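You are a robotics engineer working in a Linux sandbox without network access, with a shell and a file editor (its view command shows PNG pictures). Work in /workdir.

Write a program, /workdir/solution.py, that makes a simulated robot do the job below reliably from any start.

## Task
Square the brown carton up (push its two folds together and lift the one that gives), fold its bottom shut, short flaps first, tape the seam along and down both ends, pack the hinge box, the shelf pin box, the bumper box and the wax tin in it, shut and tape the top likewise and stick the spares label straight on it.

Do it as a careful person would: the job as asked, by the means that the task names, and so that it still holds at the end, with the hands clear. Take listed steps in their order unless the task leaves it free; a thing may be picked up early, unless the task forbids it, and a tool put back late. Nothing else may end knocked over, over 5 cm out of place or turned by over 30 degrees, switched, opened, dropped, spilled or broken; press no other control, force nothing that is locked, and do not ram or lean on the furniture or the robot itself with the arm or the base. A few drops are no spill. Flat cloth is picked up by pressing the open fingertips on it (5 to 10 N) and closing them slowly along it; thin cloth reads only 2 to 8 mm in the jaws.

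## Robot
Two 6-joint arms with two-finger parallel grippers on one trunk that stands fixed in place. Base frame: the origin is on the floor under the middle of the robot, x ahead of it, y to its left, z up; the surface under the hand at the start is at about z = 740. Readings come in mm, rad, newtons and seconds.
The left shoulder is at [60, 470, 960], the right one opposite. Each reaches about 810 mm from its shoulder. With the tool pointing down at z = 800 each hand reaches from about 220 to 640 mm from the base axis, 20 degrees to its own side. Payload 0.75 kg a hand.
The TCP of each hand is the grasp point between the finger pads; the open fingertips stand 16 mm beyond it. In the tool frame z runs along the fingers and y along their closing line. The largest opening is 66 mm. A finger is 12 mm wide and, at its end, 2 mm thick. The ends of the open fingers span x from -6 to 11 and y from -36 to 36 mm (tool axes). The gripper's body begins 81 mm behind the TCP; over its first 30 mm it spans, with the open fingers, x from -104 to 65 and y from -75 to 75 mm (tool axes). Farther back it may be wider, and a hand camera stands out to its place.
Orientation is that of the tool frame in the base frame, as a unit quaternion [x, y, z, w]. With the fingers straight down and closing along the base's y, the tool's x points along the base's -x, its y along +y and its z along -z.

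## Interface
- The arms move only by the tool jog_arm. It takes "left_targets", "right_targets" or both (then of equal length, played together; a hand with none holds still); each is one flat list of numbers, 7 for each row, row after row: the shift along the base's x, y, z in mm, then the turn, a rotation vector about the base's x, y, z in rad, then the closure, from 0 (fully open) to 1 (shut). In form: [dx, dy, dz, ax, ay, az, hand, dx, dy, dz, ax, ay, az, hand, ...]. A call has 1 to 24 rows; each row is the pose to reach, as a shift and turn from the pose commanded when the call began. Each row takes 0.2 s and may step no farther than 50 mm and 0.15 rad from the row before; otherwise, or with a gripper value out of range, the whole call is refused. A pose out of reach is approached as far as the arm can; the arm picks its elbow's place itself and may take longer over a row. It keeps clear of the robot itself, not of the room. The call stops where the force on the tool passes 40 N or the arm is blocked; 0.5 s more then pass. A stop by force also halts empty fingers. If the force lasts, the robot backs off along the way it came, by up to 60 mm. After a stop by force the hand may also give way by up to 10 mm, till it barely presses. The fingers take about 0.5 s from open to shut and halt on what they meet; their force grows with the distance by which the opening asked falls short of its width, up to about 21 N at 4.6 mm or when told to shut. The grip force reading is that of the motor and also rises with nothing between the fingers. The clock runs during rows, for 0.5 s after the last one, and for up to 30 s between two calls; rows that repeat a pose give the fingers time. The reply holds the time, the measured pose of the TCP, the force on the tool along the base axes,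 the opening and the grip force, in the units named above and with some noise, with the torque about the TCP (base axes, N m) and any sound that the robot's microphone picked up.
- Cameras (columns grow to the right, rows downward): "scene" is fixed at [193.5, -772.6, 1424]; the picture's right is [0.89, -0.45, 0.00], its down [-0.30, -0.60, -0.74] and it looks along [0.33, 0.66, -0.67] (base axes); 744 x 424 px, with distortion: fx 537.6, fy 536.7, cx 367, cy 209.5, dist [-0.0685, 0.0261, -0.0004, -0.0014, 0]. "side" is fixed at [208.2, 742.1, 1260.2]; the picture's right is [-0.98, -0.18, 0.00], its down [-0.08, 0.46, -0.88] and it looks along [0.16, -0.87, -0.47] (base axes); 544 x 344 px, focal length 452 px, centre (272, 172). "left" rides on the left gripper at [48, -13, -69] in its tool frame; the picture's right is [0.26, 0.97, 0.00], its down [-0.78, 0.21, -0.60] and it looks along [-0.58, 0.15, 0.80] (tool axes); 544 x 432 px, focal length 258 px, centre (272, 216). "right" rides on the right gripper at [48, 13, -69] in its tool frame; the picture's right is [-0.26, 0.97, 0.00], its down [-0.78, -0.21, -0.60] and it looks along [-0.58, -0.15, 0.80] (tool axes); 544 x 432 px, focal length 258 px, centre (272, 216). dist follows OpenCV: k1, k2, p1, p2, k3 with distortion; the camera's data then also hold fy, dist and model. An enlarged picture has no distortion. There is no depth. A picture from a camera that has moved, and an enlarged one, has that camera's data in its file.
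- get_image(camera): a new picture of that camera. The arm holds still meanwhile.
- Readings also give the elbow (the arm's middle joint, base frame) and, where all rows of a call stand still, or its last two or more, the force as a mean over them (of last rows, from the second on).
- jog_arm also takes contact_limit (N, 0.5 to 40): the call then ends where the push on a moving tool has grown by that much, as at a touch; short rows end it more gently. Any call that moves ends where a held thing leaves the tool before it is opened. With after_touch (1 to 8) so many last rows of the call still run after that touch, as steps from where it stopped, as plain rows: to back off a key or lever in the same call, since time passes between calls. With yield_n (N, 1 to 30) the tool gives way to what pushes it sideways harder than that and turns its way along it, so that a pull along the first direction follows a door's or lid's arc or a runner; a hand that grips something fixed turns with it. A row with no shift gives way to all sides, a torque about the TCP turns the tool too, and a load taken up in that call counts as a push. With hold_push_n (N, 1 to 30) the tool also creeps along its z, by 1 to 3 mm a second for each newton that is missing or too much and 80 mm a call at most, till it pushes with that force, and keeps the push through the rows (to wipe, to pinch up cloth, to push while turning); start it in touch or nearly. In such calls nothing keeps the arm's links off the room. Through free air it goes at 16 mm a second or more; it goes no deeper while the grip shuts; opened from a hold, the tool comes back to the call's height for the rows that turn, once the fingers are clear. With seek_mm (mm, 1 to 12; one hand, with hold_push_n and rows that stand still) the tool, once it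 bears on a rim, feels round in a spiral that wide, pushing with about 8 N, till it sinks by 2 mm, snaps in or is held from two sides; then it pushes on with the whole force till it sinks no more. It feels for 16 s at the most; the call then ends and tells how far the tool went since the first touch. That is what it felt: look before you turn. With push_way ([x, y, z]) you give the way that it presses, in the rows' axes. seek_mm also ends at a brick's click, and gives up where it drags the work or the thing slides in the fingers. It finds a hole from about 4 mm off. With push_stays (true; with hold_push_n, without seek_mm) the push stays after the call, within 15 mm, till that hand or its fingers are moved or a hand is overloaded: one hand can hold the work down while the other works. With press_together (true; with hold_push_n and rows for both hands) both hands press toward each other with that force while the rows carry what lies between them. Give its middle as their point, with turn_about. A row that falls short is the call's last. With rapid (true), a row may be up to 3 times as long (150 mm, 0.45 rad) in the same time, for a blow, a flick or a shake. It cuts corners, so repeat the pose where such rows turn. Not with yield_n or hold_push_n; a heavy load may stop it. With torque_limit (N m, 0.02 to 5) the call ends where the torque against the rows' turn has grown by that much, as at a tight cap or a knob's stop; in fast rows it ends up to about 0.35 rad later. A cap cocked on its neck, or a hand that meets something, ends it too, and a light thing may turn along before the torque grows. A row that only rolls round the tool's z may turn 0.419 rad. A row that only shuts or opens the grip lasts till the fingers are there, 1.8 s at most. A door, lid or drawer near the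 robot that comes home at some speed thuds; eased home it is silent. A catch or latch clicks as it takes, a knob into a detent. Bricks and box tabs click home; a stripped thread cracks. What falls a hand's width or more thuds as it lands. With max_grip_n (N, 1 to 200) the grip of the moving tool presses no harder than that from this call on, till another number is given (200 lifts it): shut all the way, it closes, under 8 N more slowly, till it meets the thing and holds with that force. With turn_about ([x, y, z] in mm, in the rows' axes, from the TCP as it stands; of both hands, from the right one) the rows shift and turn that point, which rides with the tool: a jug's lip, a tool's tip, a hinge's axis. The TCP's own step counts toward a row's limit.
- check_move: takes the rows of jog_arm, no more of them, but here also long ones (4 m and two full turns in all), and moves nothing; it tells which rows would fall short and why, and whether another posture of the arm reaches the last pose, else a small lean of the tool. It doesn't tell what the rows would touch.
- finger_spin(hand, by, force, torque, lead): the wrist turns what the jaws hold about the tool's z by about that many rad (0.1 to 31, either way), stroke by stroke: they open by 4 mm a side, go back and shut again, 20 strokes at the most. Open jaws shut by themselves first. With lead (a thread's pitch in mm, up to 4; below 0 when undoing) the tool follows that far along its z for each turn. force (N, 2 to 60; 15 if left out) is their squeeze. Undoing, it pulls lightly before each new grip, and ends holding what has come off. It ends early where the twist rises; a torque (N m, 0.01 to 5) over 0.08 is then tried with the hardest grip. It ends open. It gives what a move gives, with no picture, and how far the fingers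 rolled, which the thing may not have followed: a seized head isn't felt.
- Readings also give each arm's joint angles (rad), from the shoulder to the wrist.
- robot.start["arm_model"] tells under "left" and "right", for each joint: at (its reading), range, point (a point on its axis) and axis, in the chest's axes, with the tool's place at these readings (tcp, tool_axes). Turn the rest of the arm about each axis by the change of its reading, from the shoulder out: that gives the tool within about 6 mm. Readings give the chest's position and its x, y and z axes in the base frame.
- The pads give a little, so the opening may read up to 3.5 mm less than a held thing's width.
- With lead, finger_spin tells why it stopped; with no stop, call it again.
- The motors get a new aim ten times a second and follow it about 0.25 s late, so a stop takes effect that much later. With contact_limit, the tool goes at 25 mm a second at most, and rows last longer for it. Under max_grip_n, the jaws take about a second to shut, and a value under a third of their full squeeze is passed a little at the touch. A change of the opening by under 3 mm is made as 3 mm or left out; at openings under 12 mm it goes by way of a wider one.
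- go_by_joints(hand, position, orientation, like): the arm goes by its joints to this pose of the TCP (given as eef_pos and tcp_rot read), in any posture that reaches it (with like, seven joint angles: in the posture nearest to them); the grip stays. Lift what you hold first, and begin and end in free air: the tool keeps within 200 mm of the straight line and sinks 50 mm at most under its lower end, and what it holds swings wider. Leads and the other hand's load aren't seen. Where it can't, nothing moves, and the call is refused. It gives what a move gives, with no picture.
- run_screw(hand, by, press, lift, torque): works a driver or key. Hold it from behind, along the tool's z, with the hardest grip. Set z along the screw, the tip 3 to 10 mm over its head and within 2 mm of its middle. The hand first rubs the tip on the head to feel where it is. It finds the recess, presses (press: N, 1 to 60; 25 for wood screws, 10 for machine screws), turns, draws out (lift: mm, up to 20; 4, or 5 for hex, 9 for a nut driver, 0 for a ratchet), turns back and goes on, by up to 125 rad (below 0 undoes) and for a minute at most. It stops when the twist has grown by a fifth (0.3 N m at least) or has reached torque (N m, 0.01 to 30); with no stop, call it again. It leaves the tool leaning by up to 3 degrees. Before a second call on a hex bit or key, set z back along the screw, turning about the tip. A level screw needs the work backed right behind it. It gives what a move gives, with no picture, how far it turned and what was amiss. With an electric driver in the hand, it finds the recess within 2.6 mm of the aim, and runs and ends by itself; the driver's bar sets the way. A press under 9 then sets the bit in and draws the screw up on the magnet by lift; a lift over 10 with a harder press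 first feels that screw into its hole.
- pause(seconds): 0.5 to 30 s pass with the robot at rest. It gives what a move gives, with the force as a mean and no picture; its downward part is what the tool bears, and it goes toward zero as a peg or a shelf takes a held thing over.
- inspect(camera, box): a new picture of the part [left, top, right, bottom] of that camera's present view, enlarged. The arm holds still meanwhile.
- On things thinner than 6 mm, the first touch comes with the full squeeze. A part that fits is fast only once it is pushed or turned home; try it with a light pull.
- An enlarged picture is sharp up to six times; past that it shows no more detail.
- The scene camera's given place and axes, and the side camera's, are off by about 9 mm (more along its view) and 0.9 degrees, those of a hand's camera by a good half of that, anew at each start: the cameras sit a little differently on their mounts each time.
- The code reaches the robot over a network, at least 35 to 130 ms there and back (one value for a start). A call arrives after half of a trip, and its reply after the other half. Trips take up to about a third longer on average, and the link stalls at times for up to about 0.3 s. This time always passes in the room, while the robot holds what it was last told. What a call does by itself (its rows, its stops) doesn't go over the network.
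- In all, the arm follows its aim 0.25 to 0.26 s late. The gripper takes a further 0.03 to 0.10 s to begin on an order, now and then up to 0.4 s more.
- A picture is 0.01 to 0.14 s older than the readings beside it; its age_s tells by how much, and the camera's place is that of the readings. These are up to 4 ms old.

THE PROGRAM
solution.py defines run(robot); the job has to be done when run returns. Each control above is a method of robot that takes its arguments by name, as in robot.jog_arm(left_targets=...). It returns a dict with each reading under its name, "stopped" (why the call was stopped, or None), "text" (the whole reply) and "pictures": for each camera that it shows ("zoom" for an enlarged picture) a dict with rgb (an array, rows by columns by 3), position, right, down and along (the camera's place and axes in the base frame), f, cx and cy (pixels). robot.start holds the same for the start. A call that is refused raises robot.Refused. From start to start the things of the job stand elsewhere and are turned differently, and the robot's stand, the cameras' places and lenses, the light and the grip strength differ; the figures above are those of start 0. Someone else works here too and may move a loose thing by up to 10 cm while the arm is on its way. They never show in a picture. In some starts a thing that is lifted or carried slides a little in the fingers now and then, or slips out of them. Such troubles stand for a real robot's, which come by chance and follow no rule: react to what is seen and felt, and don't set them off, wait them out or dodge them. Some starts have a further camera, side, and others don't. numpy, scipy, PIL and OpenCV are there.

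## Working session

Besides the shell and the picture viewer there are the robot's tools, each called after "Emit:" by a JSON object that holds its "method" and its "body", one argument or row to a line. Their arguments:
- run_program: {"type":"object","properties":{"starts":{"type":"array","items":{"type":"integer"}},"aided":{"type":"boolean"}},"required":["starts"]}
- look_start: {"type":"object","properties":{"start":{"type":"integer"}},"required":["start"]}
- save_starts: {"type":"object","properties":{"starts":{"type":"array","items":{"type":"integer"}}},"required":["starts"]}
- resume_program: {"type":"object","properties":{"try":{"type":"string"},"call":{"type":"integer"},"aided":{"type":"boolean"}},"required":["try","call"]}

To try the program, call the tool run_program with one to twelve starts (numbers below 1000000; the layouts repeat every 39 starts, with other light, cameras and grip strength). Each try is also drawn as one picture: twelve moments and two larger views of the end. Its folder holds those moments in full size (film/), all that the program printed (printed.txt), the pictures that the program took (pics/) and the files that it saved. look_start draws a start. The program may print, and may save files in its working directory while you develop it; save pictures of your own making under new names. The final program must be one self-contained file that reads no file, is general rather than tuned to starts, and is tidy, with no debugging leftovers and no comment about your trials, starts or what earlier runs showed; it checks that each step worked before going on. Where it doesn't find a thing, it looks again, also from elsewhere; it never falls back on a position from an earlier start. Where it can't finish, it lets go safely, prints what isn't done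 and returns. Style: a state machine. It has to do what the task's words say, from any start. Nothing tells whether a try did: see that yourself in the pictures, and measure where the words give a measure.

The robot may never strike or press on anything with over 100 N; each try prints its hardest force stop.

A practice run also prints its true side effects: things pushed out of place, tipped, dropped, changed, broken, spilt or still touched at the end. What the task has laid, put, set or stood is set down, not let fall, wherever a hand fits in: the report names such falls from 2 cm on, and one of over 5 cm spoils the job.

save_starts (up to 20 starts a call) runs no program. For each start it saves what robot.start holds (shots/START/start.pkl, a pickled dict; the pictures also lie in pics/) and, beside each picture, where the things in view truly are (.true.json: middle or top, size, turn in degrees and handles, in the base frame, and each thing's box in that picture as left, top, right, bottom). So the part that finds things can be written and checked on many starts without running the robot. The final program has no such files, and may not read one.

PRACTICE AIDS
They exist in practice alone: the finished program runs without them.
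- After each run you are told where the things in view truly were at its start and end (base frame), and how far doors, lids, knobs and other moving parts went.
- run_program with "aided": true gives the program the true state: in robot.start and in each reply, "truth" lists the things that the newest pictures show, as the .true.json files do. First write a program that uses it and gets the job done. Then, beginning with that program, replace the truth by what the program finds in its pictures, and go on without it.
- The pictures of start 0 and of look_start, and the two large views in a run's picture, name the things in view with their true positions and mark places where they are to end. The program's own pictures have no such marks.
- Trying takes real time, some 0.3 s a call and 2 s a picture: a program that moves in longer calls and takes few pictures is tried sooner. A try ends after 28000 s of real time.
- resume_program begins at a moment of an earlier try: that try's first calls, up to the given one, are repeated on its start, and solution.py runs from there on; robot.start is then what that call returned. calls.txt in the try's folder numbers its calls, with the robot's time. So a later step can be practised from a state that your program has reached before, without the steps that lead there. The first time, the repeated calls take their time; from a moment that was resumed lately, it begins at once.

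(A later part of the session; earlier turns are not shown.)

```bash
cd /workdir && cat src/c_world.py src/d_worker.py
```

```text
# --------------------------------------------------------------------- world

class Box(namedtuple("Box", "centre axes half")):
    SIGNS = corners((-1, 1), (-1, 1), (-1, 1))

    @classmethod
    def spanning(cls, *spans):
        low, high = np.array(spans, float).T
        return cls((low + high) / 2, np.eye(3), (high - low) / 2)

    def moved(self, p, R):
        return Box(p + R @ self.centre, R @ self.axes, self.half)

    def points(self, pitch=None):
        """The corners, or points all over the faces."""
        signs = self.SIGNS
        if pitch:
            signs = corners(*[np.linspace(-1, 1, 2 + int(2 * h / pitch)) for h in self.half])
            signs = signs[np.abs(signs).max(1) == 1]
        return self.centre + (signs * self.half) @ self.axes.T


def distances(points, boxes):
    """How far each point is from the nearest box, up to 80 mm; below zero inside one."""
    nearest = np.full(points.shape[:-1], 80.0)
    cloud = points.reshape(-1, 3)
    low, high = cloud.min(0) - 80, cloud.max(0) + 80
    for box in boxes:
        extent = np.abs(box.axes) @ box.half
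        if (box.centre + extent < low).any() or (box.centre - extent > high).any():
            continue
        out = np.abs((points - box.centre) @ box.axes) - box.half
        nearest = np.minimum(nearest, np.linalg.norm(np.maximum(out, 0), axis=-1) + np.minimum(out.max(-1), 0))
    return nearest


TRUNK = Box.spanning((-200, 184), (-560, 560), (0, 833))
TOP = Box.spanning((100, 1000), (-1200, 600), (0, TABLE))
HAND_BODY = np.vstack([Box.spanning(*spans).points(22) for spans in (
    ((-35, 35), (-75, 75), (-97, -72)), ((38, 64), (-34, 34), (-94, -68)),
    ((-115, -40), (-21, 21), (-132, -88)), ((-38, 38), (-38, 38), (-180, -97)))])


def finger_points(opening):
    """Points on the fingers, in the tool frame."""
    return np.array([(x, side * (opening / 2 + y), z) for side in (1, -1) for z in np.linspace(16, -60, 7)
                     for x in (-3 - 0.36 * (16 - z), 10 + 0.16 * (16 - z)) for y in (0, 3 + 0.36 * (16 - z))])


class Table:
    """The outline of the table top."""

    def __init__(self, views):
        grid = level_grid(np.arange(188, 900, 4.0), np.arange(-900, 620, 4.0), TABLE)
        votes = sum(view.from_above(np.maximum(view.evidence(("table",)), 0), grid) for view in views)
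        mask = cv2.morphologyEx((votes > 0.9).astype(np.uint8), cv2.MORPH_OPEN, np.ones((5, 5)))
        _, labels, stats, _ = cv2.connectedComponentsWithStats(mask)
        cells = grid[(mask > 0) & (stats[labels, cv2.CC_STAT_AREA] > 400)]
        if len(cells) < 3000:
            raise Failure("the table was not found")
        self.outline = cv2.convexHull(cells[:, :2].astype(np.float32))[:, 0].astype(float)
        self.top = np.insert(self.outline, 2, TABLE, axis=1)
        self.front = np.arange(188, 400.0)[np.argmax(self.inside(corners(np.arange(188, 400), (-150,))) > 0)]

    def inside(self, points):
        """How far points lie inside the outline."""
        sides = np.roll(self.outline, -1, 0) - self.outline
        normals = sides[:, ::-1] * (-1, 1) / np.linalg.norm(sides, axis=1, keepdims=True)
        return (points[..., :2] @ normals.T - (self.outline * normals).sum(1)).min(-1)


class Thing:
    """A rigid thing that stands on the table: what shows of it in which colours, and the room it takes."""

    def __init__(self, name, solids, colours, bulk, yaws, area):
        self.name, self.solids, self.colours, self.bulk, self.yaws = name, solids, colours, bulk, yaws
        self.area = np.array(area, float).T
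        self.place, self.foot = None, TABLE

    def pose(self, place=None):
        x, y, yaw = self.place if place is None else place
        return vec(x, y, self.foot), rz(yaw)

    def boxes(self, place=None):
        return [box.moved(*self.pose(place)) for box in self.bulk]

    def shape(self, x, y, yaw):
        return placed(self.solids, x, y, yaw, self.foot)

    def refit(self, views, starts=None):
        """Take the place over that these views show near the known one, if they show the thing well."""
        place, quality = fit(views, self.shape, self.colours, starts or [self.place], (5, 5, 6 * (len(self.yaws) > 1)))
        if quality > 0.45:
            self.place = place
        return quality > 0.45

    def search(self, views, table, near=None):
        """Find the thing anywhere in its part of the table, or so near to where it was."""
        low, high = (self.place[:2] - near, self.place[:2] + near) if near else self.area

        def region(points):
            return (table.inside(points) > 0) & ((points >= low) & (points <= high)).all(-1)

        self.foot = TABLE
        return self.refit(views, likely_places(views, self.solids, self.colours, self.yaws, region))


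class Good(Thing):
    """One of the things to pack; its long side is its x."""

    def __init__(self, name, colour, length, width, height, is_round=False):
        self.size, self.is_round = vec(length, width, height), is_round
        box = Box(EZ * height / 2, np.eye(3), self.size / 2 - vec(2, 2, 0) * is_round)
        solid = drum(0, 0, width / 2, (0, height)) if is_round else box.points()
        super().__init__(name, [solid], ((colour,), ("white",)), [box], [0] if is_round else range(0, 180, 15),
                         ((180, 720), (-330, 600)))


class Feeder(Thing):
    """The block from which the label stands out toward the robot."""

    def __init__(self):
        super().__init__("label feeder", [corners((-59, 59), (-60, 60), (0, 73))], (("dark",), ("white",)),
                         [Box.spanning((-59, 59), (-60, 60), (0, 75))], range(-45, 46, 15), ((440, 760), (-160, 320)))


class Flat(Thing):
    """The carton before it is squared up; its two folds lie at the ends of its y."""

    def __init__(self):
        wedge = np.vstack([corners((-135, 135), (204,), (0, 7)), corners((-135, 135), (35, -204), (3, 13.5))])
        super().__init__("flat carton", [wedge], (("card",), ("dark",)), [Box.spanning((-137, 137), (-206, 206), (0, 14))],
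                         range(-54, 55, 6), ((260, 660), (-520, 60)))


class Gun(Thing):
    """The tape gun. It lies on its side, with its x from the handle to the roller."""

    HANDLE = corners((-149, -27), (-28, -9), (15, 44))
    ROLL = (37.5, 9)

    def __init__(self):
        bulk = [Box.spanning((-153, -20), (-30, -7), (0, 46)), Box.spanning((-30, 154), (-63, -10), (0, 58)),
                *(Box(vec(*self.ROLL, 29), rz(a), vec(54, 22, 29)) for a in range(0, 180, 45))]
        super().__init__("tape gun", [self.HANDLE, drum(*self.ROLL, 36.5, (54,))], (("red",), ()), bulk,
                         range(-40, 61, 10), ((260, 660), (-780, -280)))


class Carton:
    """The carton as four walls and eight flaps.

    Its frame lies in the middle of the walls, y along the long ones and z toward the end that is worked on.
    Lying, that end faces the robot. Flap angles run from 0, in line with the wall, to 90, shut."""

    HALF = vec(87, 122, 50.5)  # to the middle of the board
    BOARD, FLAP, SHORT_HINGE = 3.5, 85.0, 46.0
    COLOURS = (("card",), ("dark", "tape"))

    def __init__(self):
        self.place = None
        self.lying, self.floored = True, False  # floored: the other end is shut
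        self.shear = 90.0  # the angle between the walls
        self.short, self.long = np.zeros(2), np.zeros(2)  # left and right; far and near

    def pose(self, place=None, shear=None):
        x, y, yaw = self.place if place is None else place
        if self.lying:
            return vec(x, y, TABLE + 2 + 87 * np.sin(np.radians(shear or self.shear))), rz(yaw) @ ry(-90)
        return vec(x, y, TABLE + (52.5 if self.floored else 136)), rz(yaw)

    def boxes(self, place=None, shear=None, short=None, long=None):
        across = rz((shear or self.shear) - 90)[:, 0]
        upper = [*(self.long if long is None else long), *(self.short if short is None else short)]
        walls = [(s * 87 * across, s * EY, 122, 50.5) for s in (1, -1)]
        walls += [(s * 122 * EY, -s * across, 87, self.SHORT_HINGE) for s in (1, -1)]
        boxes = []
        for (middle, along, reach, hinge), angle in zip(walls, np.radians(upper)):
            out = np.cross(along, EZ)
            boxes.append(Box(middle, np.column_stack([along, EZ, out]), vec(reach + 1, 50.5, 1.75)))
            for end, bend in ((1, angle), (-1, np.pi / 2 * self.floored)):
                way = end * np.cos(bend) * EZ - np.sin(bend) * out
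                boxes.append(Box(middle + end * hinge * EZ + way * self.FLAP / 2,
                                 np.column_stack([along, way, np.cross(along, way)]), vec(reach - 2, self.FLAP / 2, 1.75)))
        pose = self.pose(place, shear)
        return [box.moved(*pose) for box in boxes]

    def refit(self, views, table, starts=None, flaps=True):
        """Take over what these views show near the known state, if they show the carton well."""
        def shape(x, y, yaw, shear, *angles):
            return [box.points() for box in self.boxes((x, y, yaw), shear, angles[:2], angles[2:])]

        starts = [(*start, *self.short, *self.long) for start in starts or [(*self.place, self.shear)]]
        steps = (8, 8, 4, 4 * (not self.floored), *[8 * flaps] * 4)
        values, quality = fit(views, shape, self.COLOURS, starts, steps, backdrop=table.top)
        if quality > 0.6:
            self.place, self.shear, self.short, self.long = values[:3], values[3], values[4:6], values[6:]
        return quality > 0.6


def level(arms, points, things):
    """Turn and shift both calibrations so that points seen on the tops of things get their known heights."""
    middle, rows, misses = vec(420, -100, TABLE), [], []
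    for thing in things:
        p, R = thing.pose()
        local, solid = (points - p) @ R, thing.solids[0]
        top = np.interp(local[:, 1], (35, 204), (13.5, 7)) if isinstance(thing, Flat) else solid[:, 2].max()
        miss = top - local[:, 2]
        on = (np.abs(local[:, :2]) < solid[:, :2].max(0) - 6).all(1) & (np.abs(miss) < 8)
        for side in (local[:, 1] > 0, local[:, 1] <= 0):
            if (on & side).sum() >= 10:
                x, y = points[on & side, :2].mean(0) - middle[:2]
                rows.append((1, y, -x))
                misses.append(np.median(miss[on & side]))
    priors = np.diag([1 / 4, 1 / 0.006, 1 / 0.006])
    lift, *tilt = np.linalg.lstsq(np.vstack([*rows, priors]), [*misses, 0, 0, 0], rcond=None)[0]
    for arm in arms:
        arm.errors[6:9] += lift * EZ + np.cross([*tilt, 0], arm.shoulder - middle)
        arm.errors[9:11] += tilt


# ------------------------------------------------------- moving among things

class Worker(Rig):
    """The robot with what it knows of the things around it."""

    PARK = vec(0, -0.1, 1.5, 0, 1.75, 0)

    def __init__(self, robot):
        super().__init__(robot)
        self.things = []

    def obstacles(self, *without):
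        return [TRUNK, *(box for thing in self.things if thing.place is not None and thing not in without
                         for box in thing.boxes())]

    def other_arm(self, hand):
        arm = self.arms[LEFT if hand == RIGHT else RIGHT]
        return [Box.spanning((-115, 65), (-75, 75), (-240, -60)).moved(*arm.pose()),
                Box.spanning((-25, 20), (-50, 50), (-60, 16)).moved(*arm.pose())]

    def clearance(self, hand, Q, boxes, grip=None):
        """For each posture: how far the hand, its load and the forearm stay from boxes, and the hand's body from the table."""
        arm = self.arms[hand]
        local = np.vstack([arm.carried, finger_points(66 * (1 - (arm.grip if grip is None else grip))), HAND_BODY])
        hands, forearms = [], []
        for q in Q:
            p, R = arm.pose(q)
            hands.append(p + local @ R.T)
            forearms.append(np.linspace(*arm.chain(q + arm.errors[:6])[2][2:4], 7))
        hands = np.array(hands)
        return np.min([distances(hands, boxes).min(1), distances(np.array(forearms), boxes).min(1) - 45,
                       hands[:, -len(HAND_BODY):, 2].min(1) - TABLE], axis=0)

    def rate(self, hand, way, boxes=(), grip=None, start=None):
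        """The best joint track along a way, and a mark: 1 is comfortable, 0 is the limit of what can be done."""
        arm, poses = self.arms[hand], dense(way)
        best = -9.0, None
        for q in arm.solutions(*poses[0]) if start is None else [start]:
            Q = arm.track(poses, q)
            mark = min(arm.margin(Q) / 0.15, 1)
            if mark > 0 and boxes:
                mark = min(mark, self.clearance(hand, Q, boxes, grip).min() / 10)
            mark -= 0.01 * np.abs(q - arm.q).sum()
            if mark > best[0]:
                best = mark, Q
        return best

    def choose(self, hand, options, way_of, boxes=(), grip=None):
        """The first option whose way is comfortable, else the best; with the posture to begin in."""
        best = -0.1, None, None
        for option in options:
            mark, Q = self.rate(hand, way_of(option), boxes, grip)
            if mark > best[0]:
                best = mark, option, Q[0]
            if mark > 0.85:
                break
        if best[2] is None:
            raise Failure(f"the {hand} hand finds no way to do this step")
        return best[1:]

    def raised(self, hand, q, height):
        """A posture above this one, drawn toward the shoulder as far as the reach demands."""
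        arm = self.arms[hand]
        p, R = arm.pose(q)
        for back in (0, 40, 80, 120):
            Q = arm.track(dense([(p, R), (p + height * EZ + back * unit((arm.shoulder - p) * (1, 1, 0)), R)]), q)
            if arm.margin(Q) > 0:
                return Q[-1]
        return q

    def route(self, hand, goal):
        """Postures that lead to a goal clear of everything."""
        arm, boxes = self.arms[hand], [TOP, *self.obstacles(), *self.other_arm(hand)]
        wanted = min(22, self.clearance(hand, [arm.q, goal], boxes).min() - 2)
        best = -np.inf, None
        for up, down, via in ((0, 0, 0), (0, 80, 0), (80, 0, 0), (80, 80, 0), (0, 160, 0), (160, 0, 0), (160, 160, 0),
                              (0, 0, 1), (100, 100, 1), (240, 240, 0), (200, 200, 1)):
            route = [*[self.raised(hand, arm.q, up)] * (up > 0), *[self.PARK] * via,
                     *[self.raised(hand, goal, down)] * (down > 0), goal]
            room = self.clearance(hand, arm.between([arm.q, *route]), boxes).min()
            if room >= wanted:
                return route
            best = max(best, (room, route), key=lambda item: item[0])
        if best[0] < min(0, wanted - 5):
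            raise Failure(f"the {hand} arm finds no free way")
        return best[1]

    def travel(self, goals, grip=None):
        """Bring the arms into postures through free air."""
        for h in goals:
            if grip is not None:
                self.arms[h].grip = grip
        if goals:
            self.sweep({h: self.route(h, q) for h, q in goals.items()})

    def view(self, hand):
        return View(self.arms[hand], self.robot.get_image(camera=hand)["pictures"][hand], self.opening(hand))

    def look(self, target, distance, sights):
        """Pictures of a target; each hand takes the first of its sights (azimuth, tilt) that it can."""
        goals = {}
        for h, options in sights.items():
            options = itertools.product(options, (distance, 0.85 * distance, 1.15 * distance), (0, 180, 90, -90))
            goals[h] = self.choose(h, options, lambda o: [eye(target, o[1], *o[0], o[2])],
                                   [TOP, *self.obstacles(), *self.other_arm(h)], 0)[1]
        self.travel(goals, 0)
        return [self.view(h) for h in sights]

    def park(self, *hands):
        self.travel({h: self.PARK for h in hands if np.abs(self.arms[h].q - self.PARK).max() > 0.1})

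    def heard(self, sound):
        return sum(line.count(sound) for line in self.reply["text"].splitlines() if line.startswith("heard"))

    def wait(self, seconds):
        self.read(self.robot.pause(seconds=seconds))
```

```bash
cd /workdir && cat src/e_prepare.py
```

```text
# ------------------------------------------------------------ getting ready

class Preparing(Worker):
    """The states that find the things and make room for the carton."""

    SURVEY = {  # postures that show the table from many sides
        LEFT: ((0.75, 0.19, 1.22, 0.4, 1.49, 0.61), (-0.1, 0.23, 2.28, 1.41, 1.31, -0.13),
               (0.34, 0.32, 1.9, 1.64, 0.67, 1.56), (1.36, -0.31, 2.4, -0.98, 0.89, 0.16),
               (1.35, 0.79, 0.96, -0.97, 0.92, 2.54), (1, 0.91, 0.7, -0.27, 0.77, 1.64),
               (1.32, 0.79, 0.99, -0.76, 1.37, 0.74), (0.8, 0.68, 0.88, -0.1, 1.52, -0.93),
               (1.6, 0.86, 0.84, -1.1, 1.68, -2.26), (0.53, 0.13, 1.25, 0.3, 1.77, 0.52)),
        RIGHT: ((0.34, -0.04, 1.48, 0.4, 1.7, 0.28), (-0.42, 0.42, 1.91, 1.5, 1.22, 1.64),
                (0.16, -0.16, 2.52, 1.86, 0.82, 0.3), (0.66, -0.15, 2.5, 1.8, 0.48, -0.72),
                (0.64, 0.06, 2.13, 0.64, 0.36, -1.66), (1.14, 0.82, 0.76, -0.55, 1.58, 0.76),
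                (1.31, 0.86, 0.92, -1.05, 1.89, -0.25), (1.28, 0.84, 0.9, -1.21, 1.63, -2.04),
                (1.03, 0.83, 0.79, -0.67, 1.3, -2.56), (-0.06, -0.06, 1.47, 0.05, 1.88, -0.06))}

    def __init__(self, robot):
        super().__init__(robot)
        self.flat, self.carton, self.feeder, self.gun = Flat(), Carton(), Feeder(), Gun()
        self.goods = [Good("hinge box", "blue", 100, 52, 40), Good("wax tin", "yellow", 54, 54, 34, True),
                      Good("shelf pin box", "red", 70, 45, 30), Good("bumper box", "green", 75, 48, 25)]
        self.things = [self.flat, self.carton, self.feeder, self.gun, *self.goods]
        self.views, self.points, self.table = [], None, None
        self.bench = self.station = None  # where the carton is squared up, and where it stands to be shut

    def calibrate(self):
        """Look at the table from many postures, and work the errors of the arms out."""
        self.park(*HANDS)
        change = len(self.views) * vec(0.003, -0.002, 0, 0, 0, 0.003)
        for h in HANDS:
            for q in self.SURVEY[h]:
                self.sweep({h: [vec(*q) + change]})
                self.views.append(self.view(h))
            self.sweep({h: [self.PARK]})
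        self.points = calibrate(self.views)
        for h, arm in self.arms.items():
            arm.table_tone = table_tone([view for view in self.views if view.arm is arm])
        return self.survey

    def survey(self):
        self.table = Table(self.views)
        overviews = [self.views[i] for i in (0, 9, -10, -1)]
        things = [self.flat, self.feeder, self.gun, *self.goods]
        for thing in things:
            if not (thing.search(overviews, self.table) or thing.search(self.views, self.table)):
                self.find(thing)
        level(self.arms.values(), self.points, [self.flat, self.feeder, *self.goods])
        for view in self.views:
            view.settle()
        self.table = Table(self.views)
        for thing in things:
            thing.refit(overviews)
        self.views = []
        return self.lay_out

    def find(self, thing):
        """Look for a thing all over the table, from one place after another."""
        views = []
        for i in (0, 9, 5, 6):
            for h in HANDS:
                self.park(LEFT if h == RIGHT else RIGHT)
                self.travel({h: vec(*self.SURVEY[h][i])}, 0)
                views.append(self.view(h))
            if thing.search(views, self.table):
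                return
        raise Failure(f"the {thing.name} is not to be found")

    def confirm(self, thing, view):
        """Bring a thing's place up to date from a close view; False if it is no longer about where it was."""
        before = thing.place
        if not (thing.refit([view]) or thing.search([view], self.table, near=130)):
            self.find(thing)
            return False
        return np.linalg.norm((thing.place - before)[:2]) < 20

    # Moving the goods

    def holds(self, good):
        """Poses of the hand in a good's frame, the upright ones first."""
        for pitch, roll in ((0, 0), (17, 0), (-17, 0), (30, 0), (-27, 0), (43, 0), (17, 12), (17, -12), (35, 12), (35, -12)):
            for yaw in range(0, 360, 30 if good.is_round else 180):
                R = rz(yaw) @ rx(roll) @ lean(-EX, pitch)
                lowest = (finger_points(good.size[1]) @ R.T)[:, 2].min()
                yield max(good.size[2] - 12, 5 - lowest) * EZ, R

    def approach(self, good, hold):
        grasp = held(good.pose(), hold)
        return [shifted(grasp, 130 * unit(EZ - grasp[1][:, 2])), shifted(grasp, (good.size[2] + 8) * EZ), grasp]

    def take(self, hand, good, hold):
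        """Grip a good that the hand hovers over."""
        arm, (_, above, grasp) = self.arms[hand], self.approach(good, hold)
        arm.grip = closure(good.size[1] + 18)
        self.place({hand: above}, 1.5)
        self.place({hand: grasp}, 2.5, 1, step=15)
        self.grip({hand: 1}, max_grip_n=16)
        if not self.has(hand, good) or apart(self.pose(hand), grasp)[0] > 8:
            self.grip({hand: 0})
            self.move({hand: [above]})
            raise Failure(f"the {good.name} is not in the grip")
        arm.load, arm.carried, good.place = 1.2 * EZ, (good.bulk[0].points(25) - hold[0]) @ hold[1], None

    def has(self, hand, good):
        return -5 < self.opening(hand) - good.size[1] < 5

    def let_go(self, hand, good, place, hold):
        """Open the hand on a good that stands, and draw it back."""
        arm = self.arms[hand]
        arm.load, arm.carried, good.place = ZERO, arm.carried[:0], vec(*place)
        self.move({hand: [arm.aim]})
        self.grip({hand: closure(good.size[1] + 12)}, max_grip_n=200)
        self.move({hand: self.approach(good, hold)[1::-1]}, step=25)

    def carriage(self, good, hold, place, height):
        """The way from where a good is to a place on the table."""
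        start, end = held(good.pose(), hold), held(good.pose(place), hold)
        return [start, shifted(start, height * EZ), shifted(end, height * EZ), end]

    def plan_transfer(self, hand, good, places):
        """A hold, a place and a carrying height that bring a good to the first of these places that works."""
        arm, boxes = self.arms[hand], self.obstacles(good, self.flat)
        grip, best = closure(good.size[1] + 18), (0, None)
        for hold in self.holds(good):
            mark, Q = self.rate(hand, self.approach(good, hold), boxes, grip)
            if mark <= best[0]:
                continue
            for place in places:
                way = self.carriage(good, hold, place, 0)
                path = np.linspace(good.bulk[0].moved(*good.pose()).points(25), good.boxes(place)[0].points(25), 12)
                height = next(z for z in (12, 28, 52, 88) if z == 88 or distances(path + z * EZ, self.obstacles(good)).min() > 8)
                way = self.carriage(good, hold, place, height)
                both = min(mark, self.rate(hand, way, boxes, closure(good.size[1] + 12), Q[-1])[0])
                if both > best[0]:
                    best = both, (hold, place, height, Q[0])
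                if both > min(0.8, mark - 0.1):
                    break
            if best[0] > 0.7:
                break
        return best[1]

    def transfer(self, hand, good, places):
        """Move a good to one of these places; False if this hand cannot."""
        for _ in range(3):
            plan = self.plan_transfer(hand, good, places)
            if not plan:
                return False
            hold, place, height, q = plan
            self.make_way(hand)
            self.travel({hand: q}, 0)
            if self.confirm(good, self.view(hand)):
                break
        else:
            raise Failure(f"the {good.name} does not stay in its place")
        before, way = good.place, self.carriage(good, hold, place, height)
        self.take(hand, good, hold)
        self.move({hand: way[1:3]}, step=25)
        if not self.has(hand, good):
            self.lose(hand, good, before)
        self.place({hand: way[3]}, 2.5, 1, step=12)
        self.let_go(hand, good, place, hold)
        if not good.refit([self.view(hand)]):
            self.find(good)
        return True

    def lose(self, hand, good, last_place):
        arm = self.arms[hand]
        arm.load, arm.carried, good.place = ZERO, arm.carried[:0], last_place
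        self.grip({hand: 0}, max_grip_n=200)
        self.move({hand: [shifted(arm.aim, 70 * EZ)]})
        self.find(good)
        raise Failure(f"the {good.name} slipped out of the grip")

    def make_way(self, hand):
        """Get the other hand out of the way."""
        self.park(LEFT if hand == RIGHT else RIGHT)

    def free_places(self, good, xs, ys, yaws, room=()):
        """Places on the table where a good fits with room for the fingers, the nearest first."""
        boxes, found = [*self.obstacles(good), *room], []
        reach = good.bulk[0].points(25)
        for place in corners(xs, ys, yaws):
            p, R = good.pose(place)
            if (self.table.inside(p + 0.8 * reach @ R.T).min() > 0 and distances(p + reach @ R.T, boxes).min() > 10
                    and distances(p + corners((-15, 15), (-good.size[1] / 2, good.size[1] / 2), (20,)) @ R.T, boxes).min() > 24):
                found.append(place)
        return sorted(found, key=lambda place: np.linalg.norm((place - good.place)[:2])
                      + 0.3 * abs(wrap(place[2] - good.place[2], 360)))

    def work_room(self):
        """The part of the table that the carton and the hands need."""
        fold = Box.spanning((-150, 150), (-206, 275), (0, 100))
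        return [Box.spanning((0, self.station[0] + 175), (-500, 85), (TABLE, TABLE + 100)),
                *(fold.moved(*self.flat.pose(place)) for place in (self.flat.place, self.bench))]

    def clear(self):
        """Set the goods aside that are in the way."""
        room = self.work_room()
        crowding = [good for good in self.goods if distances(good.boxes()[0].points(15), room).min() < 0]
        if not crowding:
            return self.drag
        for good in sorted(crowding, key=lambda good: -good.place[1]):
            yaws = [good.place[2]] if good.is_round else range(0, 360, 30)
            places = self.free_places(good, np.arange(220, 500, 15), np.arange(110, 440, 15), yaws, room)
            if self.transfer(LEFT, good, places[:40]):
                return self.clear
        for good in crowding:
            if self.transfer(RIGHT, good, self.free_places(good, np.arange(280, 400, 15), (0, 20, 40), range(0, 360, 30))):
                return self.clear
        raise Failure("no room is to be made for the carton")
```

```bash
cd /workdir && cat src/f_erect.py src/z_job.py dev.py e.py dry.py mk.sh lr.sh sub.py
```

```text
# ------------------------------------------- squaring the carton, turning it

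class Squaring(namedtuple("Squaring", "origin axes x shift")):
    """The hands' poses while the flat carton opens to an angle: the left one blocks a fold, the right one lifts the other.

    They meet the folds at x, and take the carton to the right by shift."""

    TILT = 18

    def point(self, angle, y, z):
        return self.origin + self.axes @ vec(self.x, y - self.shift * np.clip((angle - 30) / 50, 0, 1), z)

    def lifter(self, angle, flip, out=0, up=0):
        cos, sin = np.cos(np.radians(angle)), np.sin(np.radians(angle))
        depth = np.interp(angle, (2, 8, 70, 84), (12, 14, 16, 20.4))
        y = -35 - 171 * cos - 3.7 * sin + depth * min(np.tan(np.radians(self.TILT)), cos / sin)
        return tip_at(self.point(angle, y - out, 7 + 170 * sin - depth + up),
                      self.axes @ rx(self.TILT) @ rz(90 - 90 * flip) @ DOWN, 3.5, -33 * flip)

    def blocker(self, angle, slant, out=0, up=0):
        azimuth, tilt = slant
        return tip_at(self.point(angle, 204 + out, 13 * np.sin(np.radians(tilt)) + up),
                      lean(self.axes @ rz(azimuth) @ EY, tilt) @ rz(180))


class Erecting(Preparing):
    """The states that square the carton up, stand it on an end, spin it and roll it over."""

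    def lay_out(self):
        """Choose where the carton is to be squared up and where it is to stand."""
        self.station = self.choose_station(-150)
        moves = sorted(corners(np.arange(-90, 91, 15), np.arange(-30, 106, 15), (0,)), key=np.linalg.norm)
        fixed = [TRUNK, *self.feeder.boxes(), *self.gun.boxes()]
        best = -np.inf, None
        for move in moves:
            place = self.flat.place + move
            if move.any() and distances(self.flat.boxes(place)[0].points(25), fixed).min() < 12:
                continue
            mark = self.plan_squaring(place, fixed)[0] - np.linalg.norm(move) / 300
            if mark > best[0]:
                best = mark, place
            if best[0] > 0.8 - np.linalg.norm(move) / 300:
                break
        self.bench = best[1]
        return self.clear

    def choose_station(self, y):
        """A place near this y at which the carton has room to spin."""
        wish = vec(np.clip(self.table.front + 110, 350, 385), y)
        places = corners(wish[0] + np.arange(-15, 16, 5), y + np.arange(-60, 61, 5), (TABLE + 20,))
        room = distances(places[:, None] + drum(0, 0, 152, (0,)), [*self.feeder.boxes(), *self.gun.boxes()]).min(1)
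        return places[np.argmax(10 * np.minimum(room, 22) - np.linalg.norm(places[:, :2] - wish, axis=1)), :2]

    def see_carton(self, hands=HANDS, **options):
        """Look at the carton from both sides and bring what is known of it up to date."""
        for tilts, turns in (((45, 35, 55), (10, 30, -10, 50)), ((30, 20), (50, 70, 30))):
            centre = self.carton.pose()[0]
            sights = {h: [(SIDE[h] * (90 + turn_), tilt) for turn_ in turns for tilt in tilts] for h in hands}
            views = self.look(centre + 20 * EZ, 400, sights)
            starts = [(*(self.carton.place + (x, y, 0)), self.carton.shear) for x, y in corners((0, -50, 50), (0, -50, 50))]
            if self.carton.refit(views, self.table, starts, **options):
                return views
        raise Failure("the carton is not as it should be")

    def see_flat(self):
        centre = self.flat.pose()[0]
        views = self.look(centre, 400, {h: [(SIDE[h] * (90 + a), tilt) for tilt in (35, 45) for a in (10, 30, 50)] for h in HANDS})
        if not (self.flat.refit(views) or self.flat.search(views, self.table)):
            self.find(self.flat)

    def drag(self):
        """Slide the flat carton under the fingertips to where it can be squared up."""
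        self.see_flat()
        move = (self.bench - self.flat.place) * (1, 1, 0)
        if np.linalg.norm(move) < 10:
            return self.square
        centre, axes = self.flat.pose()

        def way(option):
            touch = tip_at(centre + axes @ vec(0, 5, 13), axes @ rz(option[0]) @ lean(-EX, option[1]), 3.5)
            return [shifted(touch, 40 * EZ), touch, shifted(touch, move), shifted(touch, move + 40 * EZ)]

        option, q = self.choose(RIGHT, itertools.product((90, 45, 0, 135), (0, 8)), way, self.obstacles(self.flat), 0)
        above, touch, there, off = way(option)
        self.travel({RIGHT: q}, 0)
        self.place({RIGHT: shifted(touch, 8 * EZ)})
        self.move({RIGHT: [touch]}, 8, {RIGHT: [ZERO, -8 * EZ]})
        self.move({RIGHT: [there]}, 10, {RIGHT: -8 * EZ + 4 * unit(move)})
        self.move({RIGHT: [off]}, 15)
        self.flat.place = self.bench
        return self.drag

    def plan_squaring(self, place, boxes):
        """The mark of the best way to square the carton up at a place, that way, and how each hand is held for it."""
        origin, axes = self.flat.pose(place)
        tube = Carton()
        for shift in (0, 30, 60, 90, 120):
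            tube.place, tube.shear = vec(*(origin + axes @ vec(0, 146 - shift, 0))[:2], place[2]), 135
            if min(distances(box.points(30), boxes).min() for box in tube.boxes()) > 12:
                break
        best = -np.inf, None, None, None
        for x in (-15, -38, 10):
            plan = Squaring(origin, axes, x, shift)
            lifts = [(*self.rate(RIGHT, [plan.lifter(2, flip, 6, 50), plan.lifter(2, flip, 6),
                                         *(plan.lifter(a, flip) for a in range(10, 136, 25))], boxes, 0), flip) for flip in (1, -1)]
            lift = max(lifts, key=lambda result: result[0])
            if lift[0] <= best[0]:
                continue
            for slant in ((0, 25), (20, 25), (0, 30), (20, 30), (35, 30), (20, 35), (35, 35)):
                block = *self.rate(LEFT, [plan.blocker(0, slant, 8, 50), plan.blocker(0, slant, 8), plan.blocker(90, slant)],
                                   boxes, 1), slant
                if min(lift[0], block[0]) > best[0]:
                    best = min(lift[0], block[0]), plan, lift[1:], block[1:]
                if best[0] > 0.8:
                    return best
        return best

    def square(self):
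        """Push the folds together, lift the one that gives, and bend the walls past square so that they stay."""
        mark, plan, (lift, flip), (block, slant) = self.plan_squaring(self.flat.place, self.obstacles(self.flat, self.carton))
        if mark < -0.3:
            raise Failure("the hands cannot get at the carton's folds")
        along = plan.axes[:, 1]
        self.arms[LEFT].grip, self.arms[RIGHT].grip = 1, 0
        self.travel({LEFT: block[0], RIGHT: lift[0]})
        self.place({LEFT: plan.blocker(0, slant, 8, 6), RIGHT: plan.lifter(2, flip, 6, 6)})
        stages = np.array([  # angle, gap, push along the carton, and how hard the left and the right hand press down
            (2, 6, 0, 0, 0), (2, 6, 0, 5, 2), (2, 0, 2, 5, 2), (2, 0, 8, 10, 1), (8, 0, 20, 10, 0), (18, 0, 20, 10, 0),
            (30, 0, 13, 6, 0), (50, 0, 8, 3, 0), (70, 0, 6, 3, 0), (82, 0, 6, 3, 2), (92, 0, 6, 3, 15)])
        stages = np.array([np.interp(np.arange(0, len(stages) - 0.9, 0.5), np.arange(len(stages)), c) for c in stages.T]).T
        self.move({LEFT: [plan.blocker(a, slant, gap) for a, gap in stages[1:, :2]],
                   RIGHT: [plan.lifter(a, flip, gap) for a, gap in stages[1:, :2]]}, 9,
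                  {LEFT: [-f * along - z * EZ for f, z in stages[:, 2:4]], RIGHT: [f * along - z * EZ for f, z in stages[:, 2::2]]})
        self.move({LEFT: [plan.blocker(90, slant, 25, 25), plan.blocker(90, slant, 90, 90), plan.blocker(90, slant, 170, 200)]})
        self.move({RIGHT: [plan.lifter(a, flip) for a in range(99, 135, 7)]}, 10, {RIGHT: 5 * along - 14 * EZ})
        self.wait(10)
        self.move({RIGHT: [plan.lifter(a, flip, 0, 4) for a in range(127, 70, -7)]}, 12, free=False)
        self.move({RIGHT: [plan.lifter(72, flip, 15, 20), plan.lifter(72, flip, 20, 70)]})
        self.flat.place, self.carton.shear = None, 84
        self.carton.place = vec(*plan.point(90, 75, 0)[:2], heading(plan.axes[:, 0]))
        self.see_carton(flaps=False)
        if self.carton.shear < 76:
            raise Failure("the carton does not stay square")
        return self.stand

    def stand(self):
        """Pinch the upper flap of the lying carton and swing it up, so that the carton stands on its other end."""
        carton, arm = self.carton, self.arms[RIGHT]
        start, yaw, shear = carton.pose()[0], carton.place[2], np.radians(carton.shear)
        rise = 52.5 if carton.floored else 136

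        def way(option):
            skew, y, flip = option

            def at(angle, lift=0, depth=115):
                k, t = angle / 90, np.radians(angle)
                centre = vec(*(start[:2] + k * (self.station - start[:2])), TABLE + 89 * np.cos(t) + rise * np.sin(t) + lift)
                hold = vec(86.5 * np.sin(shear), y - 86.5 * np.cos(shear), 115), frame(rx(skew) @ -EZ, flip * EX)
                p, R = held((centre, rz(yaw * (1 - k)) @ ry(angle - 90)), hold)
                return p - (depth - 115) * R[:, 2], R

            return [at(0, depth=170), at(0), *(at(a, 22) for a in range(10, 81, 10)), at(90, 14), at(90), at(90, depth=175)]

        options = itertools.product((25, 40, 10, 55), (0, -25), (1, -1))
        option, q = self.choose(RIGHT, options, way, self.obstacles(carton), 0.3)
        before, grasp, *swing, down, off = way(option)
        self.park(LEFT)
        self.travel({RIGHT: q}, 0.3)
        self.place({RIGHT: before})
        self.place({RIGHT: grasp}, step=20)
        self.grip({RIGHT: 1})
        arm.load = 1.2 * EZ
        self.move({RIGHT: [*swing, down]}, 15)
        arm.load = ZERO
        self.grip({RIGHT: 0.5})
        self.move({RIGHT: [off]})
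        carton.lying, carton.place = False, vec(*self.station, 0)
        self.see_carton()
        return self.flare if carton.floored else self.fold_short


class Job(Erecting):
    def fold_short(self): return None


import pickle,time,os
np.set_printoptions(precision=1,suppress=True,linewidth=220)
class Counted:
    def __init__(s,robot,n): s.r,s.n,s.start,s.Refused,s.truth,s.fresh,s.clock=robot,n,robot.start,robot.Refused,{},set(),0
    def __getattr__(s,k):
        f=getattr(s.r,k)
        def g(**a):
            r=f(**a); s.n+=1; s.clock=r.get('clock',s.clock)
            if r.get('truth'): s.fresh={t['name'] for t in r['truth']}; s.truth.update({t['name']:t for t in r['truth']})
            if r.get('stopped'): print('  #%d STOP'%s.n,r['stopped'][:130])
            for l in r.get('text','').split('\n'):
                if l.startswith('heard'): print('  #%d'%s.n,l[:90])
            return r
        return g
def part(b,n): return b.robot.truth.get('brown carton '+n)
def cstate(b):
    o=[]
    for n,t in sorted(b.robot.truth.items()):
        if n not in b.robot.fresh: continue
        if n=='brown carton' and t['tilt']%90>2 and t['tilt']%90<88: o.append('tilt%.0f'%t['tilt'])
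        elif n.startswith('brown carton') and 'now' in t and (n.endswith('left wall') or abs(t['now'])>2.5 and 'flap' in n): o.append(''.join(w[0] if w!='bottom' else 'B' for w in n.split()[2:])+f"={t['now']:.0f}")
    try:
        l,r=vec(*part(b,'left wall')['centre']),vec(*part(b,'right wall')['centre'])
        if l[1]<r[1]: l,r=r,l
        o.insert(0,'c%s y%.1f'%(((l+r)/2).round().astype(int).tolist(),heading(l-r)-90))
    except TypeError: pass
    return ' '.join(o)
def pr(b,tag='',hs=HANDS,extra=''):
    print('  #%d'%b.robot.n,tag,*['%s%s F%s'%(h[0],(b.pose(h)[0]).round().astype(int).tolist(),b.force(h).round().astype(int).tolist()) for h in hs],cstate(b),extra)
TRUE={'tape gun':'red tape gun'}
def compare(b,thing):
    t=b.robot.truth.get(TRUE.get(thing.name,thing.name))
    if thing.name=='flat carton' and 'brown carton' in b.robot.truth:
        t=dict(b.robot.truth['brown carton']); a=np.radians(t['yaw']); t['centre']=vec(*t['centre'])+85*vec(np.cos(a),np.sin(a),0)
    if t is None or thing.place is None: return '%s %s'%(thing.name,thing.place)
    return '%s %s err %s %.0f'%(thing.name.split()[0],thing.place.round().astype(int).tolist(),(thing.place[:2]-t['centre'][:2]).round(1),0 if len(thing.yaws)==1 else wrap(thing.place[2]-t['yaw'],90))
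class Dev(Job):
    VERBOSE=()
    def see_carton(s,*a,**k):
        try: v=super().see_carton(*a,**k); s.last=v; return v
        finally:
            c=s.carton; print('  #%d seen'%s.robot.n,c.place,'sh %.0f'%c.shear,c.short.round(),c.long.round(),'| true',cstate(s))
    def confirm(s,thing,view):
        r=super().confirm(thing,view); print('  #%d confirm'%s.robot.n,r,compare(s,thing)); return r
    def move(s,ways,*a,**k):
        r=super().move(ways,*a,**k)
        if s.now in s.VERBOSE: pr(s,'',list(ways))
        return r
class Any(pickle.Unpickler):
    def find_class(s,m,n): return globals()[n] if m in('<run_path>','solution') else super().find_class(m,n)
def start(robot,ck=None):
    if ck:
        import glob
        n,state,d=Any(open(glob.glob('/workdir/runs/%s*/ck_%s.pkl'%ck)[0],'rb')).load()
        b=Dev.__new__(Dev); b.__dict__.update(d); b.robot=Counted(robot,n); b.read(robot.start)
        if robot.start.get('truth'): b.robot.truth={t['name']:t for t in robot.start['truth']}
        return b,getattr(b,state)
    b=Dev(Counted(robot,0)); return b,b.calibrate
def save(b,state):
    d={k:v for k,v in b.__dict__.items() if k not in('robot','last')}; d['reply']={k:v for k,v in d['reply'].items() if k!='pictures'}
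    pickle.dump((b.robot.n,state.__name__,d),open('ck_%d.pkl'%b.robot.n,'wb'))
def drive(b,state,stop=()):
    import sys,types
    sys.modules.setdefault(__name__,types.ModuleType(__name__)).__dict__.update(globals())
    while state:
        b.now=state.__name__
        if b.now not in('calibrate','survey'): save(b,state)
        print('== #%d t=%.0f cpu %.0f %s'%(b.robot.n,b.robot.clock,time.process_time(),b.now))
        if b.now in stop: break
        if b.now=='lay_out': print('  ',' | '.join(compare(b,t) for t in b.things if t is not b.carton),'front',b.table.front)
        state=state()
        if b.now=='lay_out': print('   station',b.station,'bench',b.bench)
def surveyed(robot):
    "skip the calibration on a start that has one on file"
    import glob
    for f in glob.glob('/workdir/v/sv*.pkl'):
        n,state,d=Any(open(f,'rb')).load()
        if np.abs(vec(*d['reply']['left_joint angles'])-robot.start['left_joint angles']).max()<.01 and np.abs(vec(*d['reply']['right_joint angles'])-robot.start['right_joint angles']).max()<.01:
            b=Dev.__new__(Dev); b.__dict__.update(d); b.robot=Counted(robot,0); b.read(robot.start); b.now=''
            for a in b.arms.values(): b.rebase(a)
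            b.park(*HANDS); return b,b.lay_out
def run(robot):
    b,_=surveyed(robot)
    F,Y=b.flat.pose(); along=Y[:,1]; b.robot.get_image(camera='scene'); t=b.robot.truth['brown carton']
    def centre(t): a=np.radians(t['yaw']); return vec(*t['centre'][:2],TABLE)+85*vec(np.cos(a),np.sin(a),0)
    off=F-centre(t)
    def trial(name,lean_,tilt,z0,down=10,x=-10,lift=14):
        P=type('S',(Squaring,),{'TILT':tilt})(F,Y,x,0)
        L=lambda out=0,up=0:P.blocker(0,(0,lean_),out,up); R=lambda out=0,up=0:P.lifter(2,1,out-(4 if z0 else 0),up+z0)
        b.arms[LEFT].grip,b.arms[RIGHT].grip=1,0
        G={LEFT:b.rate(LEFT,[L(8,30),L()])[1][0],RIGHT:b.rate(RIGHT,[R(8,30),R()])[1][0]}
        if name=='first': b.travel(G)
        b.place({LEFT:L(8,6),RIGHT:R(10,0 if z0 else 6)},1)
        fs=lambda f0,f1,d0=down:{LEFT:[-f0*along-d0*EZ,-f1*along-down*EZ],RIGHT:[f0*along,f1*along]}
        b.move({LEFT:[L(8)],RIGHT:[R(8)]},5,fs(0,0,0))
        b.move({LEFT:[L()],RIGHT:[R()]},3,fs(0,5)); z=b.pose(RIGHT)[0][2]-R()[0][2]
        f0=5; o=[]
        for f in (6,8,10,12,14,16,18,20,22,24):
            if max(b.arms[h].lead(b.arms[h].q,SIDE[h]*-f*along)[0] for h in HANDS)>.125: print('limit'); break
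            st=b.move({LEFT:[L()],RIGHT:[R(0,lift)]},5,fs(f0,f),rest=2); f0=f
            w=(part(b,'left wall') if 'brown carton left wall' in b.robot.fresh else part(b,'right wall'))['now']
            if not st: o='F %d w %.1f tilt %d dz %.0f '%(f,w,b.robot.truth['brown carton']['tilt'],z)+' '.join('%s%s F%s e%d'%(h[0],(b.pose(h)[0]-b.arms[h].aim[0]).round(),b.force(h).round(),1000*(b.arms[h].command-b.arms[h].q)[0]) for h in HANDS)
            if st or w>3 or max(apart(b.pose(h),b.arms[h].aim)[0] for h in HANDS)>20: break
        print(name,lean_,tilt,z0,down,o)
        if not st: b.move({LEFT:[L()]*3,RIGHT:[R(0,10),R(0,6),R(0,2)]},3,{h:[SIDE[h]*-k*f0*along for k in (1,.6,.3,0)] for h in HANDS})
        b.move({LEFT:[L(15,10),L(15,25)],RIGHT:[R(15,10),R(15,25)]},15)
        return b.robot.truth['brown carton']
    for args in (('first',17,22,0),('heavy',17,22,0,20),('lean10',10,22,0),('lean25',25,22,0),('high',17,22,7)):
        t=trial(*args); F=centre(t)+off; Y=rz(t['yaw']+90); along=Y[:,1]
# dry.py SOURCE [first] [stop]: run the states with ideal kinematics and no pictures. SOURCE: cal set number or run/ck
import sys,glob,pickle,time
__name__='solution'
import types; M=sys.modules['solution']=types.ModuleType('solution')
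exec('\n'.join(open(f).read() for f in sorted(glob.glob('/workdir/src/*.py'))+['/workdir/dev.py']),M.__dict__); globals().update({k:v for k,v in M.__dict__.items() if not k.startswith('__')})
class Fake:
    n=0; clock=0; truth={}; fresh=set()
class Dry(Job):
    quiet=False; width=None
    def follow(s,tracks,forces=None,free=True,rest=1,**o):
        for h,Q in tracks.items():
            a=s.arms[h]; m=min((np.array(Q)-a.LIMITS[0]).min(),(a.LIMITS[1]-np.array(Q)).min())
            if m<0.03 and not s.quiet: print('     margin',h,round(m,2),Q[-1])
            a.q=np.array(Q[-1]); a.goal=a.command=a.q
        s.robot.clock+=.2*len(Q)+.7; s.robot.n+=1
    def play(s,*a,**k): s.robot.clock+=1
    def wait(s,t): s.robot.clock+=t
    def view(s,h): s.robot.clock+=3; return None
    def opening(s,h): return 66*(1-s.arms[h].grip)
    def has(s,h,g): return True
    def confirm(s,t,v): return True
    def heard(s,x): return 1
    def choose(s,hand,options,way_of,boxes=(),grip=None):
        import inspect; who=inspect.stack()[1].function
        o,q=super().choose(hand,options,way_of,boxes,grip); m=s.rate(hand,way_of(o),boxes,grip)[0]
        if m<.5 or not s.quiet and who!='look': print('     %s %s %s %.2f'%(who,hand,str(o)[:50].replace('\n',''),m))
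        return o,q
    def plan_squaring(s,*a):
        r=super().plan_squaring(*a)
        if s.now=='square': print('     square %.2f x %d shift %d flip %d'%(r[0],r[1].x,r[1].shift,r[2][1]),r[3][1])
        return r
    def transfer(s,h,g,places):
        p=g.place; r=super().transfer(h,g,places)
        if not s.quiet or not r: print('     transfer',h,g.name,p.round(),'->',g.place.round() if r else 'NO',len(places))
        return r
def surveyed(s):
    f=f'/workdir/v/sv{s}.pkl'
    if not glob.glob(f):
        D,T,S=pickle.load(open(f'/workdir/runs/080_start{s}/cal.pkl','rb'))
        Fake.start=S; b=Dry(Fake())
        for h,q,c in D: b.arms[h].q=q; b.views.append(View(b.arms[h],c,66))
        b.points=calibrate(b.views)
        for h,arm in b.arms.items(): arm.table_tone=table_tone([v for v in b.views if v.arm is arm]); arm.q=arm.goal=arm.command=b.PARK
        b.survey(); b.robot.truth={t['name']:t for t in T}
        print(' | '.join(compare(b,t) for t in b.things if t is not b.carton),b.table.front)
        pickle.dump((0,'lay_out',{k:v for k,v in b.__dict__.items() if k!='robot'}),open(f,'wb'))
    return f
def load(src):
    f=surveyed(src) if src.isdigit() else src if src.endswith('.pkl') else glob.glob('/workdir/runs/%s*/ck_%s.pkl'%tuple(src.split('/')))[0]
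    n,state,d=Any(open(f,'rb')).load(); b=Dry(type('F',(Fake,),{'start':d['reply']})()); b.__dict__.update(d); return b,state
def dry(b,state,stop=None):
    Thing.refit=lambda s,*a,**k:True; Carton.refit=lambda s,*a,**k:True
    state=getattr(b,state)
    while state and state.__name__!=stop:
        b.now=state.__name__; t=time.time()
        if not b.quiet: print('  ',b.now,'t=%.0f'%b.robot.clock)
        state=state()
        if b.now=='lay_out': print('     flat',b.flat.place.round(),'move',(b.bench-b.flat.place).round(),'station',b.station.round())
        if time.time()-t>6: print('     cpu %s %.0f'%(b.now,time.time()-t))
if sys.argv[0].endswith('dry.py'):
    args=[a for a in sys.argv[1:] if a!='-q']; Dry.quiet='-q' in sys.argv
    for src in args[0].split(','):
        b,state=load(src); print('=====',src)
        try: dry(b,state,args[1] if len(args)>1 else None)
        except Failure as f: print('   FAIL in',b.now,f)
#!/bin/bash
cat src/*.py dev.py e.py > solution.py; date +%T
#!/bin/bash
# montage of the pictures of the last run: lr.sh cols scale [glob]
d=$(ls -d runs/* | sort -V | tail -1)
python3 mont.py v/a.png ${1:-3} ${2:-1} $(ls $d/pics/${3:-*}.png | grep -v '/000_')
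echo $d
def sub(f,a,b,n=1):
    f=f if '.' in f else __import__('glob').glob('/workdir/src/%s*.py'%f)[0]
    s=open(f).read(); assert s.count(a)>=1,(f,a); assert n!=1 or s.count(a)==1,('many',f,a); open(f,'w').write(s.replace(a,b))
```

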